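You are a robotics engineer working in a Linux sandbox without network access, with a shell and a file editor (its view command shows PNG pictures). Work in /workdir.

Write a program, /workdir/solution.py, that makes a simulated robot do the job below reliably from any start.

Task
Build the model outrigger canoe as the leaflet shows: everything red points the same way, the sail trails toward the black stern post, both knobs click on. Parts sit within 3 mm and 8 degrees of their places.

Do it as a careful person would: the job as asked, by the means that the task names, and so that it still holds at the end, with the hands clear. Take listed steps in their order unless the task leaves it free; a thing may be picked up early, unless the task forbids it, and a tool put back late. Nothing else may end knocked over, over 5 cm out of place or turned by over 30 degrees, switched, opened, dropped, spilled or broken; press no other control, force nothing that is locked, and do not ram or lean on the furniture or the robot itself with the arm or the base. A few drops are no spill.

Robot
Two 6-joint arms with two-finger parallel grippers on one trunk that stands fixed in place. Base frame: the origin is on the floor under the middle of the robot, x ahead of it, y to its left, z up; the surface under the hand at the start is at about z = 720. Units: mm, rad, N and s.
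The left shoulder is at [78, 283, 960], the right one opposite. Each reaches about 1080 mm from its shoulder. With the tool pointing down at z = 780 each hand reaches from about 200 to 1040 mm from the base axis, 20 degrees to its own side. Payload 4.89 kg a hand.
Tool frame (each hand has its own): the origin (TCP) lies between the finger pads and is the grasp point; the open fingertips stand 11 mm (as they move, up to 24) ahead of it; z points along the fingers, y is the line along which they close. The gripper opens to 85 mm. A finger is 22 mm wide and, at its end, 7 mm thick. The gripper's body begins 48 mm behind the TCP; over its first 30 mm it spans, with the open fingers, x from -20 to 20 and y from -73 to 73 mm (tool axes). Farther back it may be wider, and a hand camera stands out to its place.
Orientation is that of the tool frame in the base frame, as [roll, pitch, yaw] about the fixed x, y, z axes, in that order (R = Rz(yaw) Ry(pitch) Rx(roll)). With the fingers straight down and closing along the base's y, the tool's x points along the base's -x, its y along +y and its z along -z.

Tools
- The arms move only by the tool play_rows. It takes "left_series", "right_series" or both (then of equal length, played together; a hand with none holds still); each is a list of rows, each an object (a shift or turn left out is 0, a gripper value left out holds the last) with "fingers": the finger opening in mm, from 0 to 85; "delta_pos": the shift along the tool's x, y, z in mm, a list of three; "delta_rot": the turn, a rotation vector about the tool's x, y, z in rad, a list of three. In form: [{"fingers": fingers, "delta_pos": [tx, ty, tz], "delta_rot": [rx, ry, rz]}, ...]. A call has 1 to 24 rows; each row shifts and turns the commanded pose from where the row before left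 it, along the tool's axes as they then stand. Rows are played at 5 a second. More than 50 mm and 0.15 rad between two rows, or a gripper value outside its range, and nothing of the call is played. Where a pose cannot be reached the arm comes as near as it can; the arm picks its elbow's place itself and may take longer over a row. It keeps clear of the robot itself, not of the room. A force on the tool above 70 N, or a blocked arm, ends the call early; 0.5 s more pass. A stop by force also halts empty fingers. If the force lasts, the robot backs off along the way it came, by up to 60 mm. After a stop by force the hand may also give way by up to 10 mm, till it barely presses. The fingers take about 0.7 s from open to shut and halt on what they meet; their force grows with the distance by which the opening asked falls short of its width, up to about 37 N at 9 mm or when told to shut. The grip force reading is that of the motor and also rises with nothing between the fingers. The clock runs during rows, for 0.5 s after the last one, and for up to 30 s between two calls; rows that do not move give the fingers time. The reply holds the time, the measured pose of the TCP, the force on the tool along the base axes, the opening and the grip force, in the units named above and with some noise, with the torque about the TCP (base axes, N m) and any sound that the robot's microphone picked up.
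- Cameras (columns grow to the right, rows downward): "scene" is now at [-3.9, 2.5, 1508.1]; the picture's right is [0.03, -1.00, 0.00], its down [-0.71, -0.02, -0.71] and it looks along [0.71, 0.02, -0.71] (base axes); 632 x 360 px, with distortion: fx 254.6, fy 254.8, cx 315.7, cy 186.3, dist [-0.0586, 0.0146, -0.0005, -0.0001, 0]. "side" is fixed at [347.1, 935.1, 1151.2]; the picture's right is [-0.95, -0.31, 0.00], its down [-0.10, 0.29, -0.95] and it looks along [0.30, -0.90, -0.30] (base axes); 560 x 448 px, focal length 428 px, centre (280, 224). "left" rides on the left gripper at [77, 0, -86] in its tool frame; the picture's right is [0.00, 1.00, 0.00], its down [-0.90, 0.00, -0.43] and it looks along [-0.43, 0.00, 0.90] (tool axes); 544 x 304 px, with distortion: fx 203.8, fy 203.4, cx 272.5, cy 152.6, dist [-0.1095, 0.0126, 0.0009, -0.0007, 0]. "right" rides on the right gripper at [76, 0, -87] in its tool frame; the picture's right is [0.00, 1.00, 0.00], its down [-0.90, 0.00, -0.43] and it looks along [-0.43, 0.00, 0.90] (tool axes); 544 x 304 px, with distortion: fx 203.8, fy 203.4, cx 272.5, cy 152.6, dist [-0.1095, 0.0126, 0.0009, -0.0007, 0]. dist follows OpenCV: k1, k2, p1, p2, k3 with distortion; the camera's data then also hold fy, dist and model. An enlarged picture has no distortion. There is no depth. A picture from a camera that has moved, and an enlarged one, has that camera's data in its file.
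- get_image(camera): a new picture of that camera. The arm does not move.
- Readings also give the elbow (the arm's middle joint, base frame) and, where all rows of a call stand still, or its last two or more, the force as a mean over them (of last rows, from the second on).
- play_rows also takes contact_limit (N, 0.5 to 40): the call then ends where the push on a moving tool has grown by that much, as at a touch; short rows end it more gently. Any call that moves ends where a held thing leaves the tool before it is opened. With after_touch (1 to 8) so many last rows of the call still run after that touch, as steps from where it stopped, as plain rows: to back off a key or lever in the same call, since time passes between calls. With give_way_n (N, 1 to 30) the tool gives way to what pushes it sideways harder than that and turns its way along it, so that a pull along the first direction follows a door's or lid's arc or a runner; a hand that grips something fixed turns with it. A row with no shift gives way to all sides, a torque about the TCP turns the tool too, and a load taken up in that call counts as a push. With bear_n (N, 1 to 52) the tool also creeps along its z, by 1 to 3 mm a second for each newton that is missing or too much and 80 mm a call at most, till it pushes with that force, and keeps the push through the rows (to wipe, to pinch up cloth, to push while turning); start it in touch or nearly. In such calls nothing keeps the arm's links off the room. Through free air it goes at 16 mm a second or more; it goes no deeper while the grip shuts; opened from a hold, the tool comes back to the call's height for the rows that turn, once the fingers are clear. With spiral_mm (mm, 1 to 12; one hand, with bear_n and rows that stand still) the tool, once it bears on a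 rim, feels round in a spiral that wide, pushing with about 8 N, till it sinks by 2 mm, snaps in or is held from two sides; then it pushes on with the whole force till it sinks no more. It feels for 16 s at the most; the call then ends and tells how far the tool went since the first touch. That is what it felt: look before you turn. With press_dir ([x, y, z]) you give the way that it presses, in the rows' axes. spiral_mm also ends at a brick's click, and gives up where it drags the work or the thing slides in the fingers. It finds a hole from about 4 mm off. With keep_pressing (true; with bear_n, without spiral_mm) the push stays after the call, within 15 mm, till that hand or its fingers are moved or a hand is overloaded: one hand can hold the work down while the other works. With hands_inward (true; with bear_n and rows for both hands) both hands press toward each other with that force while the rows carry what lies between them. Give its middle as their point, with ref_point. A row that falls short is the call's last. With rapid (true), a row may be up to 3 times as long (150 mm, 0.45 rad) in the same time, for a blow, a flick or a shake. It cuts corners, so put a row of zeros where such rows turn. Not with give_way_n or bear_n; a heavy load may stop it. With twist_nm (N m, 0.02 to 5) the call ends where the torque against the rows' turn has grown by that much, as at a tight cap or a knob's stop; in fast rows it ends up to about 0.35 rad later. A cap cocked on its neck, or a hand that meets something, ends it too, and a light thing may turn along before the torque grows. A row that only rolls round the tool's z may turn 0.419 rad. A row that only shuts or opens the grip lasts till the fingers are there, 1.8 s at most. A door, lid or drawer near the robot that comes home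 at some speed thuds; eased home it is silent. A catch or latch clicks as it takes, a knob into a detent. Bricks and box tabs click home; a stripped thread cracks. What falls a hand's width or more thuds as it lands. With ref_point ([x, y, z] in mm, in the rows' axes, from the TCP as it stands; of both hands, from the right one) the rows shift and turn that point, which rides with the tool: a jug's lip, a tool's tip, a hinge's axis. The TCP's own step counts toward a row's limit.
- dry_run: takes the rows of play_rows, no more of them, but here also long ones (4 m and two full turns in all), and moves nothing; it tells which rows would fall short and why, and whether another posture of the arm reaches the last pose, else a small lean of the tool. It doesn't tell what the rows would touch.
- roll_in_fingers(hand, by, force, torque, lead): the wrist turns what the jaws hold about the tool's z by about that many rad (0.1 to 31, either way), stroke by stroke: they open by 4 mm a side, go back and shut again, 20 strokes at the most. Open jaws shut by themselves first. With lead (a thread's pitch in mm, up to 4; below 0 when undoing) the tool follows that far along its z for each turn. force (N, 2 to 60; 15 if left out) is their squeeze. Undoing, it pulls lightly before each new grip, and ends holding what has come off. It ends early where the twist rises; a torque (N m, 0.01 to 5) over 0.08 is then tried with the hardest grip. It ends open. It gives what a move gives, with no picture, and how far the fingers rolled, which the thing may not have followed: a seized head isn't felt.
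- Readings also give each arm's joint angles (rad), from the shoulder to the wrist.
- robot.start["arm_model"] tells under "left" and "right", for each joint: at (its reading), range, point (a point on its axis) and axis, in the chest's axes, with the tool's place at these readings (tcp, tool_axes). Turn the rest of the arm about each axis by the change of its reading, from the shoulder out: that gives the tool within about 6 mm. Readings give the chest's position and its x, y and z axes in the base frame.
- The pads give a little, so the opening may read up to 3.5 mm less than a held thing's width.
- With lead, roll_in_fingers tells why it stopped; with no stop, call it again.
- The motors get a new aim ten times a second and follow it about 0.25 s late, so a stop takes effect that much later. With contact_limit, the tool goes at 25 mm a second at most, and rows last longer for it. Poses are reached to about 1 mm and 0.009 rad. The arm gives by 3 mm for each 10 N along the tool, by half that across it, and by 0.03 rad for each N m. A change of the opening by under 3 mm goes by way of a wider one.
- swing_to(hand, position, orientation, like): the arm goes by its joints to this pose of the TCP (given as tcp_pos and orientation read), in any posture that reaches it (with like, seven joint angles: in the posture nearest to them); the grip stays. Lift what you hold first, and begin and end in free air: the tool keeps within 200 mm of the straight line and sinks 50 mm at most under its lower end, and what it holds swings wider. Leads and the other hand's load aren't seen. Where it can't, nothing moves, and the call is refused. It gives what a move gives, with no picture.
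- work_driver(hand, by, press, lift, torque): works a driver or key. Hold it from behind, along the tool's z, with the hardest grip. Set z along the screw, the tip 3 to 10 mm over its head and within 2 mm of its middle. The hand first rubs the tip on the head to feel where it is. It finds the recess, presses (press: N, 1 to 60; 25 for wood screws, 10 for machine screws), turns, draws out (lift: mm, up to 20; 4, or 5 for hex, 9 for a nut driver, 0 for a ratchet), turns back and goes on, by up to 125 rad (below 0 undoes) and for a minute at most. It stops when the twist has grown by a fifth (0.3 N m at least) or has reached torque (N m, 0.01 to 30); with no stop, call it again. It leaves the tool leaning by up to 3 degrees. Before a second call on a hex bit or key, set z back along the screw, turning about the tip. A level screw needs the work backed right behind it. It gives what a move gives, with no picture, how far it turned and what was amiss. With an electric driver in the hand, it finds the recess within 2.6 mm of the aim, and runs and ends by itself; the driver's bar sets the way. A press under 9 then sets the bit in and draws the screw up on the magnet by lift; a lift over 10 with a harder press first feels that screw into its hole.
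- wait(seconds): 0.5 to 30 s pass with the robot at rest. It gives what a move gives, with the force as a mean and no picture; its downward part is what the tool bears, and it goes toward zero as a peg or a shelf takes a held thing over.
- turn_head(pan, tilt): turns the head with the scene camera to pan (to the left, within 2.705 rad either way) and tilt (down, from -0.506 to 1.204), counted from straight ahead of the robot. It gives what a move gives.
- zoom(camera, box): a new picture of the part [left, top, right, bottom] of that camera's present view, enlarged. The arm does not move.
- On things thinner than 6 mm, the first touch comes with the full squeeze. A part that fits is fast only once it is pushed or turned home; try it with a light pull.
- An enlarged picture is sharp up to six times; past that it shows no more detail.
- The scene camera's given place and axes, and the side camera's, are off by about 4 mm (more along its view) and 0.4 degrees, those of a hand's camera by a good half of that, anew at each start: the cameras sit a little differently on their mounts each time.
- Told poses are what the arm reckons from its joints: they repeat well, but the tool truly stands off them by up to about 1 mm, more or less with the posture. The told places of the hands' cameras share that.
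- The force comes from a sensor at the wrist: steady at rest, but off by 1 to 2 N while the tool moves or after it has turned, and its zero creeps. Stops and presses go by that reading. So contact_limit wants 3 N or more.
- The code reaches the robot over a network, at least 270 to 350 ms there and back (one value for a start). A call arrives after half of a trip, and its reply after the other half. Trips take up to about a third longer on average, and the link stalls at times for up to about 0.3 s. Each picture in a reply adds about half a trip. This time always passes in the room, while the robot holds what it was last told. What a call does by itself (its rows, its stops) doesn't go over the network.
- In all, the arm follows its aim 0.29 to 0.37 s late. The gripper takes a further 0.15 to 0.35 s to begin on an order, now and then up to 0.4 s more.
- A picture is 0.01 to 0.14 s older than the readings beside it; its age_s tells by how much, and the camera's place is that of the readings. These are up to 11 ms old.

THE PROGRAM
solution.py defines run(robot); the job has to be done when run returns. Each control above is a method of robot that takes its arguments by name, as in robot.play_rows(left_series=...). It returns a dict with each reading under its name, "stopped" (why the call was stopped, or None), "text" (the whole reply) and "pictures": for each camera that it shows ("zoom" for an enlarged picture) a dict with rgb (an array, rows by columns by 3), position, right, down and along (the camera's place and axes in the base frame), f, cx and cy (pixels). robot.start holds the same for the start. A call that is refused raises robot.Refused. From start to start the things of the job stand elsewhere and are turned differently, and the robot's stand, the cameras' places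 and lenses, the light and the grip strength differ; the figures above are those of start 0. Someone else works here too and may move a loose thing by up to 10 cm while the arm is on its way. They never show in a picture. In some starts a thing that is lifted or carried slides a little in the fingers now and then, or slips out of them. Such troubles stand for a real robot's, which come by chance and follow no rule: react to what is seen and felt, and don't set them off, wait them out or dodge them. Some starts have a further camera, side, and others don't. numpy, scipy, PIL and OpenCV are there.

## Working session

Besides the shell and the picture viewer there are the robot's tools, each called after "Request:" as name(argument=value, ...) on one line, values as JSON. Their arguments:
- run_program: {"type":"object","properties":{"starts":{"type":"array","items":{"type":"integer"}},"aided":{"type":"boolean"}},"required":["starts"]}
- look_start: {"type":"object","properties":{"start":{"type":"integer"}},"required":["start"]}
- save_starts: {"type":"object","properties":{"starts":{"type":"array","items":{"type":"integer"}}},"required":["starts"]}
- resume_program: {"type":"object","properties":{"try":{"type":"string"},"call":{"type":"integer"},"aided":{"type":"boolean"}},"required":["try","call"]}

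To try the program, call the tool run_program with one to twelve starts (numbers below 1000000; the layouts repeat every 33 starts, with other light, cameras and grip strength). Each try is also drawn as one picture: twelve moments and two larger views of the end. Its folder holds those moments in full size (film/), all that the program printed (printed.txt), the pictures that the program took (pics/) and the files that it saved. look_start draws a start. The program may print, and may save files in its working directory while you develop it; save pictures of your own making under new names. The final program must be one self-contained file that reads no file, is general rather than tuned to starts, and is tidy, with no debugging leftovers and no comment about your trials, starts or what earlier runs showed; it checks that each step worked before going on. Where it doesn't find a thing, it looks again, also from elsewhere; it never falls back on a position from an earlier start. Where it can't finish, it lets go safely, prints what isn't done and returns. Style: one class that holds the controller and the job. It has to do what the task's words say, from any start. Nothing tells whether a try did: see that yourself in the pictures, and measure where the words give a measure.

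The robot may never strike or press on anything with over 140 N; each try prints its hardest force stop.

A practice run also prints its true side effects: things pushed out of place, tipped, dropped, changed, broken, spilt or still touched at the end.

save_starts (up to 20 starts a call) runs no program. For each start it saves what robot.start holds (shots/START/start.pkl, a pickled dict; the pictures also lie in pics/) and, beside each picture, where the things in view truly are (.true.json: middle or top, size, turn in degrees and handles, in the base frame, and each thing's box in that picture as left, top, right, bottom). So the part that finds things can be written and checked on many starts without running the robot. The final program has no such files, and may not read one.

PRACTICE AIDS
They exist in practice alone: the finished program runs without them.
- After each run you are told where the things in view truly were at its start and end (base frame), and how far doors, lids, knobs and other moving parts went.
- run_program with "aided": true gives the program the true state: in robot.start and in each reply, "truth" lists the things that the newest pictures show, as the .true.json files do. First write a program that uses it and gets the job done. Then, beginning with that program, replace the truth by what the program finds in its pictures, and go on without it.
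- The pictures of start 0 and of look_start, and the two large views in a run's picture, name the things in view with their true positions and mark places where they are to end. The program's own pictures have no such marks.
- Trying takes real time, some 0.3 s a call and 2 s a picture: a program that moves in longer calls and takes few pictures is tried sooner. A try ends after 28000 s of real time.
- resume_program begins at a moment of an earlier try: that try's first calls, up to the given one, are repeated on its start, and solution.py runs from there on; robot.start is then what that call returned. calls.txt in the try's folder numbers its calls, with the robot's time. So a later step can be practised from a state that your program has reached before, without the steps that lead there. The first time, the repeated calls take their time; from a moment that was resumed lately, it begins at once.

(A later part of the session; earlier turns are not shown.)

Request:
run_program(starts=[99,100,101,102,103,104,105,106,107,108,109,110], aided=true)

```text
start 99: the program ran to its end; ended at 1903 s after 651 calls; force stops 0; side effects: none; picture: runs/019_start99/film.png
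truly, at the start (base frame, mm): outrigger float middle [696.0, -321.0, 731.0], turned -18.0 degrees; strut middle [1023.0, 332.0, 743.0], turned -69.0 degrees; boom middle [928.0, -233.0, 725.0], turned -170.0 degrees; strut middle [684.0, 289.0, 743.0], turned -62.0 degrees; boom middle [592.0, -215.0, 725.0], turned -72.0 degrees; canoe seat middle [804.0, -155.0, 724.0], turned 102.0 degrees; prow board middle [473.0, 249.0, 726.0], turned 79.0 degrees; stern post middle [795.0, 370.0, 779.0], turned -90.0 degrees; mast middle [685.0, 385.0, 777.0], turned -90.0 degrees; sail middle [855.0, 388.0, 855.0], turned -90.0 degrees; boom knob middle [865.0, -88.0, 728.0], turned 19.0 degrees; boom knob middle [867.0, -272.0, 728.0], turned -44.0 degrees; green coral middle [659.0, -417.0, 749.0], turned -90.0 degrees; parts block middle [745.0, 385.0, 746.0], turned -90.0 degrees; canoe hull middle [735.0, 70.0, 764.0], turned -90.0 degrees; purple coral middle [713.0, -418.0, 757.0], turned -90.0 degrees
truly, at the end (base frame, mm): outrigger float middle [670.0, 50.0, 755.0], turned -90.0 degrees; strut middle [671.0, 140.0, 777.0], turned -102.0 degrees; boom middle [728.0, 0.0, 793.0], turned -90.0 degrees; strut middle [670.0, 0.0, 777.0], turned -66.0 degrees; boom middle [728.0, 140.0, 793.0], turned -90.0 degrees; canoe seat middle [785.0, 96.0, 792.0], turned 90.0 degrees; prow board middle [785.0, -104.0, 798.0], turned -90.0 degrees; stern post middle [796.0, 400.0, 764.0], turned -89.0 degrees; mast middle [685.0, 385.0, 777.0], turned -90.0 degrees; sail middle [855.0, 388.0, 855.0], turned -90.0 degrees; boom knob middle [785.0, 0.0, 807.0], turned 37.0 degrees; boom knob middle [785.0, 140.0, 807.0], turned -40.0 degrees; parts block middle [745.0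, 385.0, 746.0], turned -90.0 degrees; ballast weight middle [640.0, -565.0, 728.0], turned -90.0 degrees; pink coral middle [659.0, -473.0, 753.0], turned -90.0 degrees; green coral middle [659.0, -417.0, 749.0], turned -90.0 degrees
the stern post has slipped
no stern post is to be seen
no stern post is to be seen
TIME CAP

start 100: the program ran to its end; ended at 1916 s after 740 calls; force stops 0; side effects: none; picture: runs/019_start100/film.png
truly, at the start (base frame, mm): outrigger float middle [931.0, -310.0, 731.0], turned -158.0 degrees; strut middle [884.0, 123.0, 743.0], turned -130.0 degrees; boom middle [625.0, -165.0, 725.0], turned 100.0 degrees; strut middle [611.0, -46.0, 743.0], turned 175.0 degrees; boom middle [639.0, -286.0, 725.0], turned 105.0 degrees; canoe seat middle [750.0, -176.0, 724.0], turned -141.0 degrees; prow board middle [534.0, 316.0, 726.0], turned 42.0 degrees; stern post middle [816.0, 354.0, 779.0], turned -81.0 degrees; mast middle [705.0, 352.0, 777.0], turned -81.0 degrees; sail middle [873.0, 382.0, 855.0], turned -81.0 degrees; boom knob middle [816.0, -206.0, 728.0], turned 84.0 degrees; boom knob middle [870.0, -22.0, 728.0], turned 68.0 degrees; parts block middle [765.0, 361.0, 746.0], turned -81.0 degrees; canoe hull middle [735.0, 70.0, 764.0], turned -90.0 degrees; green coral middle [659.0, -417.0, 749.0], turned -90.0 degrees
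truly, at the end (base frame, mm): outrigger float middle [672.0, 45.0, 755.0], turned -91.0 degrees; strut middle [674.0, 135.0, 777.0], turned -22.0 degrees; boom middle [732.0, 133.0, 793.0], turned 88.0 degrees; strut middle [671.0, -4.0, 777.0], turned 178.0 degrees; boom middle [728.0, -6.0, 793.0], turned 88.0 degrees; canoe seat middle [788.0, 88.0, 792.0], turned -92.0 degrees; prow board middle [782.0, -112.0, 798.0], turned -92.0 degrees; stern post middle [792.0, 226.0, 825.0], turned -92.0 degrees; mast middle [716.0, 61.0, 739.0], turned 133.0 degrees; sail middle [774.0, 120.0, 812.0], turned -148.0 degrees; boom knob middle [785.0, -8.0, 807.0], turned -83.0 degrees; ballast weight middle [640.0, -565.0, 728.0], turned -90.0 degrees; pink coral middle [659.0, -473.0, 753.0], turned -90.0 degrees; green coral middle [659.0, -417.0, 749.0], turned -90.0 degrees; yellow coral middle [713.0, -473.0, 761.0], turned -40.0 degrees; top knob middle [740.0, -565.0, 737.0], turned -90.0 degrees
the left hand was stopped in row 10 (left hand): the held thing left the tool; the commanded pose is now the measured one
the strut has slipped
the knob has slipped
the right hand was stopped in row 1 (right hand): the held thing left the tool; the commanded pose is now the measured one
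the prow board has slipped
the mast has slipped
the sail is not in its place
the sail is not in its place
the canoe is not where it was
the seat is not in its place
the mast is not in its place
no grip reaches the seat
the canoe is not where it was
no grip reaches the seat
the canoe is not where it was
no grip reaches the seat
TIME CAP

start 101: the program ran to its end; ended at 987 s after 424 calls; force stops 0; side effects: none; picture: runs/019_start101/film.png
truly, at the start (base frame, mm): outrigger float middle [593.0, -327.0, 731.0], turned -9.0 degrees; strut middle [487.0, 472.0, 743.0], turned -52.0 degrees; boom middle [544.0, -166.0, 725.0], turned 86.0 degrees; strut middle [780.0, 485.0, 727.0], turned -8.0 degrees; boom middle [616.0, -249.0, 725.0], turned -74.0 degrees; canoe seat middle [759.0, -204.0, 724.0], turned -13.0 degrees; prow board middle [524.0, 360.0, 726.0], turned -118.0 degrees; stern post middle [765.0, 356.0, 779.0], turned -97.0 degrees; mast middle [658.0, 384.0, 777.0], turned -97.0 degrees; sail middle [827.0, 366.0, 855.0], turned -97.0 degrees; boom knob middle [874.0, -222.0, 728.0], turned 14.0 degrees; boom knob middle [914.0, -205.0, 728.0], turned -104.0 degrees; canoe hull middle [685.0, 70.0, 764.0], turned -90.0 degrees; parts block middle [717.0, 377.0, 746.0], turned -97.0 degrees; green coral middle [609.0, -417.0, 749.0], turned -90.0 degrees
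truly, at the end (base frame, mm): outrigger float middle [620.0, 50.0, 755.0], turned -90.0 degrees; strut middle [620.0, 0.0, 777.0], turned -95.0 degrees; boom middle [678.0, 140.0, 793.0], turned 90.0 degrees; strut middle [620.0, 140.0, 777.0], turned 165.0 degrees; boom middle [678.0, 0.0, 793.0], turned -90.0 degrees; canoe seat middle [735.0, 96.0, 792.0], turned -90.0 degrees; prow board middle [735.0, -104.0, 798.0], turned -90.0 degrees; stern post middle [735.0, 235.0, 825.0], turned -90.0 degrees; mast middle [736.0, 46.0, 817.0], turned -112.0 degrees; sail middle [734.0, 96.0, 948.0], turned -89.0 degrees; boom knob middle [735.0, 140.0, 807.0], turned -3.0 degrees; boom knob middle [735.0, 0.0, 807.0], turned -38.0 degrees; ballast weight middle [590.0, -565.0, 728.0], turned -90.0 degrees; pink coral middle [609.0, -473.0, 753.0], turned -90.0 degrees; yellow coral middle [663.0, -473.0, 761.0], turned -40.0 degrees; green coral middle [609.0, -417.0, 749.0], turned -90.0 degrees
the seat has slipped
the sail has slipped
the sail is not in its place
the canoe is built

start 102: the program ran to its end; ended at 1900 s after 635 calls; force stops 0; side effects: none; picture: runs/019_start102/film.png
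truly, at the start (base frame, mm): outrigger float middle [1046.0, -343.0, 731.0], turned 113.0 degrees; strut middle [1006.0, 300.0, 743.0], turned -121.0 degrees; boom middle [597.0, -180.0, 725.0], turned -91.0 degrees; strut middle [625.0, 61.0, 743.0], turned -116.0 degrees; boom middle [755.0, -309.0, 725.0], turned 88.0 degrees; canoe seat middle [858.0, -234.0, 724.0], turned 92.0 degrees; prow board middle [547.0, 241.0, 726.0], turned 124.0 degrees; stern post middle [845.0, 320.0, 779.0], turned -90.0 degrees; mast middle [735.0, 335.0, 777.0], turned -90.0 degrees; sail middle [905.0, 338.0, 855.0], turned -90.0 degrees; boom knob middle [914.0, -129.0, 728.0], turned -136.0 degrees; boom knob middle [861.0, -309.0, 728.0], turned 106.0 degrees; parts block middle [795.0, 335.0, 746.0], turned -90.0 degrees
truly, at the end (base frame, mm): outrigger float middle [720.0, 0.0, 755.0], turned -90.0 degrees; strut middle [720.0, 90.0, 777.0], turned -135.0 degrees; boom middle [778.0, 90.0, 793.0], turned -90.0 degrees; strut middle [720.0, -50.0, 777.0], turned -133.0 degrees; boom middle [777.0, -50.0, 793.0], turned 90.0 degrees; canoe seat middle [835.0, 46.0, 792.0], turned 90.0 degrees; prow board middle [835.0, -154.0, 798.0], turned -90.0 degrees; stern post middle [864.0, 407.0, 746.0], turned -26.0 degrees; mast middle [735.0, 335.0, 777.0], turned -90.0 degrees; sail middle [905.0, 338.0, 855.0], turned -90.0 degrees; boom knob middle [835.0, -50.0, 807.0], turned -126.0 degrees; boom knob middle [835.0, 90.0, 807.0], turned 97.0 degrees; parts block middle [795.0, 335.0, 746.0], turned -90.0 degrees; pink coral middle [709.0, -523.0, 753.0], turned -90.0 degrees; ballast weight middle [690.0, -615.0, 728.0], turned -90.0 degrees; green coral middle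 [709.0, -467.0, 749.0], turned -90.0 degrees
the stern post has slipped
no stern post is to be seen
no stern post is to be seen
TIME CAP

start 103: the program ran to its end; ended at 1130 s after 464 calls; force stops 0; side effects: none; picture: runs/019_start103/film.png
truly, at the start (base frame, mm): outrigger float middle [837.0, -491.0, 731.0], turned -1.0 degrees; strut middle [960.0, 117.0, 743.0], turned 113.0 degrees; boom middle [561.0, -223.0, 725.0], turned -11.0 degrees; strut middle [909.0, 279.0, 743.0], turned -7.0 degrees; boom middle [726.0, -389.0, 725.0], turned -124.0 degrees; canoe seat middle [844.0, -383.0, 724.0], turned 134.0 degrees; prow board middle [978.0, 34.0, 726.0], turned 92.0 degrees; stern post middle [805.0, 161.0, 779.0], turned -93.0 degrees; mast middle [696.0, 181.0, 777.0], turned -93.0 degrees; sail middle [866.0, 176.0, 855.0], turned -93.0 degrees; boom knob middle [958.0, -185.0, 728.0], turned -64.0 degrees; boom knob middle [728.0, -557.0, 728.0], turned 102.0 degrees; green coral middle [759.0, -617.0, 749.0], turned -90.0 degrees; parts block middle [756.0, 178.0, 746.0], turned -93.0 degrees; purple coral middle [813.0, -617.0, 757.0], turned -90.0 degrees; pink coral middle [759.0, -673.0, 753.0], turned -90.0 degrees
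truly, at the end (base frame, mm): outrigger float middle [770.0, -150.0, 755.0], turned -90.0 degrees; strut middle [770.0, -60.0, 777.0], turned 106.0 degrees; boom middle [828.0, -60.0, 793.0], turned 90.0 degrees; strut middle [770.0, -200.0, 777.0], turned -22.0 degrees; boom middle [828.0, -200.0, 793.0], turned -90.0 degrees; canoe seat middle [885.0, -104.0, 792.0], turned 90.0 degrees; prow board middle [885.0, -304.0, 798.0], turned -90.0 degrees; stern post middle [885.0, 35.0, 825.0], turned -89.0 degrees; mast middle [885.0, -154.0, 817.0], turned -14.0 degrees; sail middle [886.0, -103.0, 947.0], turned -91.0 degrees; boom knob middle [885.0, -200.0, 807.0], turned -48.0 degrees; boom knob middle [885.0, -60.0, 807.0], turned 158.0 degrees; green coral middle [759.0, -617.0, 749.0], turned -90.0 degrees; pink coral middle [759.0, -673.0, 753.0], turned -90.0 degrees; ballast weight middle [740.0, -765.0, 728.0], turned -90.0 degrees; purple coral middle [813.0, -617.0, 757.0], turned -90.0 degrees
the knob has slipped
the fingers did not get hold of the prow board
the mast has slipped
the fingers did not get hold of the mast
the mast does not come free
the canoe is built

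start 104: the program ran to its end; ended at 1900 s after 654 calls; force stops 0; side effects: none; picture: runs/019_start104/film.png
truly, at the start (base frame, mm): outrigger float middle [1038.0, -429.0, 731.0], turned 14.0 degrees; strut middle [708.0, -51.0, 743.0], turned -38.0 degrees; boom middle [635.0, -117.0, 725.0], turned 158.0 degrees; strut middle [679.0, 72.0, 743.0], turned -91.0 degrees; boom middle [673.0, -290.0, 725.0], turned 34.0 degrees; canoe seat middle [812.0, -323.0, 724.0], turned -150.0 degrees; prow board middle [908.0, 196.0, 726.0], turned 1.0 degrees; stern post middle [831.0, 299.0, 779.0], turned -85.0 degrees; mast middle [720.0, 303.0, 777.0], turned -85.0 degrees; sail middle [889.0, 323.0, 855.0], turned -84.0 degrees; boom knob middle [1054.0, -337.0, 728.0], turned 114.0 degrees; boom knob middle [918.0, -293.0, 728.0], turned -56.0 degrees; parts block middle [780.0, 309.0, 746.0], turned -85.0 degrees; canoe hull middle [835.0, -30.0, 764.0], turned -90.0 degrees
truly, at the end (base frame, mm): outrigger float middle [770.0, -50.0, 755.0], turned -90.0 degrees; strut middle [770.0, 40.0, 777.0], turned -108.0 degrees; boom middle [828.0, 39.0, 793.0], turned -90.0 degrees; strut middle [771.0, -100.0, 777.0], turned -103.0 degrees; boom middle [828.0, -100.0, 793.0], turned 90.0 degrees; canoe seat middle [885.0, -4.0, 792.0], turned -90.0 degrees; prow board middle [886.0, -204.0, 798.0], turned -90.0 degrees; stern post middle [864.0, 281.0, 764.0], turned -89.0 degrees; mast middle [720.0, 303.0, 777.0], turned -85.0 degrees; sail middle [889.0, 323.0, 855.0], turned -85.0 degrees; boom knob middle [885.0, -100.0, 807.0], turned 111.0 degrees; boom knob middle [885.0, 40.0, 807.0], turned -119.0 degrees; parts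 block middle [780.0, 309.0, 746.0], turned -85.0 degrees; pink coral middle [759.0, -573.0, 753.0], turned -90.0 degrees; green coral middle [759.0, -517.0, 749.0], turned -90.0 degrees; ballast weight middle [740.0, -665.0, 728.0], turned -90.0 degrees
the stern post has slipped
no camera can be brought to look there
no stern post is to be seen
no camera can be brought to look there
no stern post is to be seen
TIME CAP

start 105: the program ran to its end; ended at 855 s after 363 calls; force stops 0; side effects: none; picture: runs/019_start105/film.png
truly, at the start (base frame, mm): outrigger float middle [777.0, -344.0, 731.0], turned 5.0 degrees; strut middle [810.0, 446.0, 743.0], turned -93.0 degrees; boom middle [599.0, -78.0, 725.0], turned 166.0 degrees; strut middle [463.0, 271.0, 743.0], turned -32.0 degrees; boom middle [707.0, -237.0, 725.0], turned 119.0 degrees; canoe seat middle [868.0, -83.0, 724.0], turned 12.0 degrees; prow board middle [692.0, 421.0, 726.0], turned 0.0 degrees; stern post middle [801.0, 319.0, 779.0], turned -90.0 degrees; mast middle [691.0, 334.0, 777.0], turned -90.0 degrees; sail middle [861.0, 337.0, 855.0], turned -90.0 degrees; boom knob middle [634.0, -402.0, 728.0], turned -6.0 degrees; boom knob middle [764.0, -396.0, 728.0], turned -144.0 degrees; parts block middle [751.0, 334.0, 746.0], turned -90.0 degrees; canoe hull middle [735.0, 20.0, 764.0], turned -90.0 degrees
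truly, at the end (base frame, mm): outrigger float middle [671.0, 1.0, 755.0], turned -90.0 degrees; strut middle [671.0, 90.0, 777.0], turned -98.0 degrees; boom middle [729.0, 90.0, 793.0], turned 90.0 degrees; strut middle [670.0, -49.0, 777.0], turned -66.0 degrees; boom middle [728.0, -49.0, 793.0], turned 90.0 degrees; canoe seat middle [786.0, 45.0, 792.0], turned 90.0 degrees; prow board middle [785.0, -154.0, 798.0], turned -90.0 degrees; stern post middle [787.0, 184.0, 825.0], turned -90.0 degrees; mast middle [785.0, -4.0, 817.0], turned -45.0 degrees; sail middle [781.0, 47.0, 947.0], turned -87.0 degrees; boom knob middle [786.0, -50.0, 807.0], turned 66.0 degrees; boom knob middle [786.0, 90.0, 807.0], turned 142.0 degrees; pink coral middle [659.0, -523.0, 753.0], turned -90.0 degrees; ballast weight middle [640.0, -615.0, 728.0], turned -90.0 degrees; green coral middle [659.0, -467.0, 749.0], turned -90.0 degrees; yellow coral middle [713.0, -523.0, 761.0], turned -40.0 degrees
the float has slipped
the mast has slipped
the canoe is built

start 106: the program ran to its end; ended at 1902 s after 712 calls; force stops 0; side effects: none; picture: runs/019_start106/film.png
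truly, at the start (base frame, mm): outrigger float middle [733.0, -384.0, 731.0], turned 174.0 degrees; strut middle [578.0, 141.0, 743.0], turned -46.0 degrees; boom middle [620.0, -287.0, 725.0], turned -88.0 degrees; strut middle [726.0, 405.0, 743.0], turned -168.0 degrees; boom middle [690.0, -322.0, 725.0], turned 91.0 degrees; canoe seat middle [844.0, -304.0, 724.0], turned -179.0 degrees; prow board middle [994.0, 286.0, 726.0], turned -92.0 degrees; stern post middle [795.0, 270.0, 779.0], turned -90.0 degrees; mast middle [685.0, 285.0, 777.0], turned -90.0 degrees; sail middle [855.0, 288.0, 855.0], turned -90.0 degrees; boom knob middle [713.0, -443.0, 728.0], turned -44.0 degrees; boom knob middle [523.0, -154.0, 728.0], turned -172.0 degrees; canoe hull middle [735.0, -30.0, 764.0], turned -90.0 degrees; parts block middle [745.0, 285.0, 746.0], turned -90.0 degrees
truly, at the end (base frame, mm): outrigger float middle [669.0, -52.0, 755.0], turned -90.0 degrees; strut middle [669.0, -102.0, 777.0], turned -56.0 degrees; boom middle [727.0, -101.0, 793.0], turned -90.0 degrees; strut middle [668.0, 39.0, 777.0], turned 170.0 degrees; boom middle [725.0, 39.0, 793.0], turned 90.0 degrees; canoe seat middle [784.0, -4.0, 792.0], turned -89.0 degrees; prow board middle [786.0, -204.0, 798.0], turned -90.0 degrees; stern post middle [515.0, -33.0, 726.0], turned 46.0 degrees; mast middle [685.0, 285.0, 777.0], turned -90.0 degrees; sail middle [855.0, 288.0, 855.0], turned -90.0 degrees; boom knob middle [785.0, -100.0, 807.0], turned -61.0 degrees; boom knob middle [783.0, 40.0, 807.0], turned 157.0 degrees; canoe hull middle [734.0, -31.0, 764.0], turned -89.0 degrees; parts block middle [745.0, 285.0, 746.0], turned -90.0 degrees
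the knob has slipped
the right hand was stopped in row 8 (right hand): the held thing left the tool; the commanded pose is now the measured one
the seat has slipped
the left hand was stopped in row 1 (left hand): the held thing left the tool; the commanded pose is now the measured one
the prow board has slipped
the stern post has slipped
no grip on the stern post will do
the right hand was stopped in row 1 (right hand): the held thing left the tool; the commanded pose is now the measured one
the stern post has slipped
no grip on the stern post will do
TIME CAP

start 107: the program ran to its end; ended at 433 s after 124 calls; force stops 0; side effects: none; picture: runs/019_start107/film.png
truly, at the start (base frame, mm): outrigger float middle [934.0, -411.0, 731.0], turned -159.0 degrees; strut middle [510.0, 257.0, 743.0], turned -101.0 degrees; boom middle [732.0, -391.0, 725.0], turned 168.0 degrees; strut middle [599.0, 164.0, 743.0], turned 165.0 degrees; boom middle [580.0, -229.0, 725.0], turned 16.0 degrees; canoe seat middle [885.0, -285.0, 724.0], turned -101.0 degrees; prow board middle [778.0, 404.0, 726.0], turned -126.0 degrees; stern post middle [801.0, 260.0, 779.0], turned -86.0 degrees; mast middle [691.0, 268.0, 777.0], turned -86.0 degrees; sail middle [860.0, 281.0, 855.0], turned -86.0 degrees; boom knob middle [886.0, -159.0, 728.0], turned 29.0 degrees; boom knob middle [662.0, -278.0, 728.0], turned 116.0 degrees; parts block middle [751.0, 271.0, 746.0], turned -86.0 degrees; canoe hull middle [735.0, -30.0, 764.0], turned -90.0 degrees
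truly, at the end (base frame, mm): outrigger float middle [849.0, -148.0, 731.0], turned -105.0 degrees; strut middle [510.0, 257.0, 743.0], turned -101.0 degrees; boom middle [732.0, -391.0, 725.0], turned 168.0 degrees; strut middle [599.0, 164.0, 743.0], turned 165.0 degrees; boom middle [580.0, -229.0, 725.0], turned 16.0 degrees; canoe seat middle [885.0, -285.0, 724.0], turned -101.0 degrees; prow board middle [778.0, 404.0, 726.0], turned -126.0 degrees; stern post middle [801.0, 260.0, 779.0], turned -86.0 degrees; mast middle [691.0, 268.0, 777.0], turned -86.0 degrees; sail middle [860.0, 281.0, 855.0], turned -86.0 degrees; boom knob middle [886.0, -159.0, 728.0], turned 29.0 degrees; boom knob middle [662.0, -278.0, 728.0], turned 116.0 degrees; pink coral middle [659.0, -573.0, 753.0], turned -90.0 degrees; green coral middle [659.0, -517.0, 749.0], turned -90.0 degrees; ballast weight middle [640.0, -665.0, 728.0], turned -90.0 degrees; yellow coral middle [713.0, -573.0, 761.0], turned -40.0 degrees
the float has slipped
no grip reaches the float
no grip reaches the float
no grip reaches the float
no grip reaches the float
not built in: float, strut, strut, boom, boom, knob, knob, seat, prow board, stern post, mast, sail

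start 108: the program ran to its end; ended at 840 s after 352 calls; force stops 0; side effects: none; picture: runs/019_start108/film.png
truly, at the start (base frame, mm): outrigger float middle [685.0, -350.0, 731.0], turned -6.0 degrees; strut middle [550.0, 265.0, 743.0], turned -97.0 degrees; boom middle [620.0, -199.0, 725.0], turned 90.0 degrees; strut middle [910.0, 254.0, 743.0], turned 144.0 degrees; boom middle [651.0, -290.0, 725.0], turned -89.0 degrees; canoe seat middle [780.0, -265.0, 724.0], turned 175.0 degrees; prow board middle [494.0, 419.0, 726.0], turned 39.0 degrees; stern post middle [756.0, 352.0, 779.0], turned -97.0 degrees; mast middle [648.0, 380.0, 777.0], turned -97.0 degrees; sail middle [817.0, 363.0, 855.0], turned -97.0 degrees; boom knob middle [914.0, -271.0, 728.0], turned 152.0 degrees; boom knob middle [727.0, -227.0, 728.0], turned 27.0 degrees; canoe hull middle [685.0, 20.0, 764.0], turned -90.0 degrees; parts block middle [708.0, 373.0, 746.0], turned -97.0 degrees; green coral middle [609.0, -467.0, 749.0], turned -90.0 degrees; purple coral middle [663.0, -468.0, 757.0], turned -90.0 degrees
truly, at the end (base frame, mm): outrigger float middle [621.0, 0.0, 755.0], turned -90.0 degrees; strut middle [621.0, -50.0, 777.0], turned -133.0 degrees; boom middle [678.0, 90.0, 793.0], turned 90.0 degrees; strut middle [620.0, 90.0, 777.0], turned 70.0 degrees; boom middle [678.0, -50.0, 793.0], turned -90.0 degrees; canoe seat middle [736.0, 46.0, 792.0], turned -90.0 degrees; prow board middle [736.0, -154.0, 798.0], turned -90.0 degrees; stern post middle [735.0, 185.0, 825.0], turned -90.0 degrees; mast middle [736.0, -4.0, 817.0], turned -110.0 degrees; sail middle [734.0, 45.0, 948.0], turned -87.0 degrees; boom knob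 middle [736.0, -50.0, 807.0], turned -163.0 degrees; boom knob middle [735.0, 90.0, 807.0], turned 99.0 degrees; pink coral middle [609.0, -523.0, 753.0], turned -90.0 degrees; ballast weight middle [590.0, -615.0, 728.0], turned -90.0 degrees; green coral middle [609.0, -467.0, 749.0], turned -90.0 degrees; yellow coral middle [663.0, -523.0, 761.0], turned -40.0 degrees
the knob has slipped
the sail has slipped
the canoe is built

start 109: the program ran to its end; ended at 1157 s after 431 calls; force stops 0; side effects: none; picture: runs/019_start109/film.png
truly, at the start (base frame, mm): outrigger float middle [572.0, -428.0, 731.0], turned 9.0 degrees; strut middle [559.0, 267.0, 743.0], turned 109.0 degrees; boom middle [699.0, -301.0, 725.0], turned -88.0 degrees; strut middle [517.0, 185.0, 743.0], turned -65.0 degrees; boom middle [564.0, -251.0, 725.0], turned -87.0 degrees; canoe seat middle [522.0, -151.0, 724.0], turned 81.0 degrees; prow board middle [480.0, 260.0, 726.0], turned -5.0 degrees; stern post middle [814.0, 319.0, 779.0], turned -83.0 degrees; mast middle [703.0, 322.0, 777.0], turned -83.0 degrees; sail middle [872.0, 344.0, 855.0], turned -83.0 degrees; boom knob middle [843.0, -438.0, 728.0], turned 135.0 degrees; boom knob middle [833.0, -208.0, 728.0], turned -96.0 degrees; parts block middle [763.0, 329.0, 746.0], turned -83.0 degrees; canoe hull middle [685.0, -30.0, 764.0], turned -90.0 degrees
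truly, at the end (base frame, mm): outrigger float middle [620.0, -50.0, 755.0], turned -90.0 degrees; strut middle [620.0, 40.0, 777.0], turned -165.0 degrees; boom middle [678.0, -100.0, 793.0], turned -90.0 degrees; strut middle [620.0, -99.0, 777.0], turned -84.0 degrees; boom middle [678.0, 40.0, 793.0], turned -90.0 degrees; canoe seat middle [735.0, -4.0, 792.0], turned 90.0 degrees; prow board middle [735.0, -204.0, 798.0], turned -90.0 degrees; stern post middle [735.0, 135.0, 825.0], turned -90.0 degrees; mast middle [772.0, 19.0, 739.0], turned -180.0 degrees; sail middle [871.0, 344.0, 855.0], turned -83.0 degrees; boom knob middle [735.0, 40.0, 807.0], turned 20.0 degrees; boom knob middle [735.0, -100.0, 807.0], turned -76.0 degrees; pink coral middle [609.0, -573.0, 753.0], turned -90.0 degrees; green coral middle [609.0, -517.0, 749.0], turned -90.0 degrees; ballast weight middle [590.0, -665.0, 728.0], turned -90.0 degrees; yellow coral middle [663.0, -573.0, 761.0], turned -40.0 degrees
the prow board has slipped
the mast has slipped
no grip reaches the mast
no grip reaches the mast
no grip reaches the mast
no grip reaches the mast
not built in: mast, sail

start 110: the program ran to its end; ended at 1311 s after 537 calls; force stops 0; side effects: none; picture: runs/019_start110/film.png
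truly, at the start (base frame, mm): outrigger float middle [661.0, -498.0, 731.0], turned -175.0 degrees; strut middle [750.0, 102.0, 743.0], turned -127.0 degrees; boom middle [631.0, -364.0, 725.0], turned -88.0 degrees; strut middle [558.0, 315.0, 743.0], turned -31.0 degrees; boom middle [606.0, -409.0, 725.0], turned -81.0 degrees; canoe seat middle [518.0, -177.0, 724.0], turned -3.0 degrees; prow board middle [560.0, 270.0, 726.0], turned -5.0 degrees; stern post middle [825.0, 220.0, 779.0], turned -87.0 degrees; mast middle [714.0, 229.0, 777.0], turned -87.0 degrees; sail middle [884.0, 242.0, 855.0], turned -87.0 degrees; boom knob middle [859.0, -251.0, 728.0], turned 1.0 degrees; boom knob middle [870.0, -206.0, 728.0], turned 34.0 degrees; canoe hull middle [735.0, -130.0, 764.0], turned -90.0 degrees; parts block middle [774.0, 232.0, 746.0], turned -87.0 degrees
truly, at the end (base frame, mm): outrigger float middle [670.0, -150.0, 755.0], turned -90.0 degrees; strut middle [670.0, -199.0, 777.0], turned -144.0 degrees; boom middle [728.0, -60.0, 793.0], turned -90.0 degrees; strut middle [671.0, -59.0, 777.0], turned 0.0 degrees; boom middle [727.0, -200.0, 793.0], turned -90.0 degrees; canoe seat middle [786.0, -104.0, 792.0], turned -90.0 degrees; prow board middle [785.0, -305.0, 798.0], turned -90.0 degrees; stern post middle [785.0, 35.0, 825.0], turned -90.0 degrees; mast middle [785.0, -154.0, 817.0], turned -149.0 degrees; sail middle [786.0, -105.0, 948.0], turned -90.0 degrees; boom knob middle [785.0, -200.0, 807.0], turned 21.0 degrees; boom knob middle [785.0, -60.0, 807.0], turned -98.0 degrees; green coral middle [659.0, -617.0, 749.0], turned -90.0 degrees; pink coral middle [659.0, -673.0, 753.0], turned -90.0 degrees; purple coral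 middle [713.0, -618.0, 757.0], turned -90.0 degrees; yellow coral middle [713.0, -673.0, 761.0], turned -40.0 degrees
the float has slipped
the float does not go home
the fingers did not get hold of the boom
the sail has slipped
the canoe is built
```

```bash
cd /workdir && ls && ls dev src && wc -l src/*.py && ls runs 2>/dev/null | tail -30
```

```text
data
dev
pics
runs
shots
solution.py
src
start0
dev:
base0.py
build.py
clue.py
conf.py
cover.py
cover2.py
cover3.py
dbg.py
drops.py
ed.py
exam.py
exam2.py
geo.py
held.py
kin0.py
lay.py
lg.sh
mont.py
off.py
ov.py
pecks.py
plan_test.py
rect.py
replay.py
res.sh
rests.py
sails.py
sails2.py
see.py
t_drop.py
t_fine.py
t_job.py
t_res.py
t_slip.py
t_survey.py
tune.py
two.sh
tx.py
why.py

src:
00_head.py
10_robot.py
20_vision.py
21_find.py
22_examine.py
30_job.py
   513 src/00_head.py
   183 src/10_robot.py
   165 src/20_vision.py
   400 src/21_find.py
   101 src/22_examine.py
   609 src/30_job.py
  1971 total
017_start47
017_start48
017_start50
017_start51
017_start52
017_start68
018_start70
018_start73
018_start74
018_start77
018_start78
018_start79
018_start80
018_start81
018_start82
018_start83
018_start84
018_start85
019_start100
019_start101
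019_start102
019_start103
019_start104
019_start105
019_start106
019_start107
019_start108
019_start109
019_start110
019_start99
```

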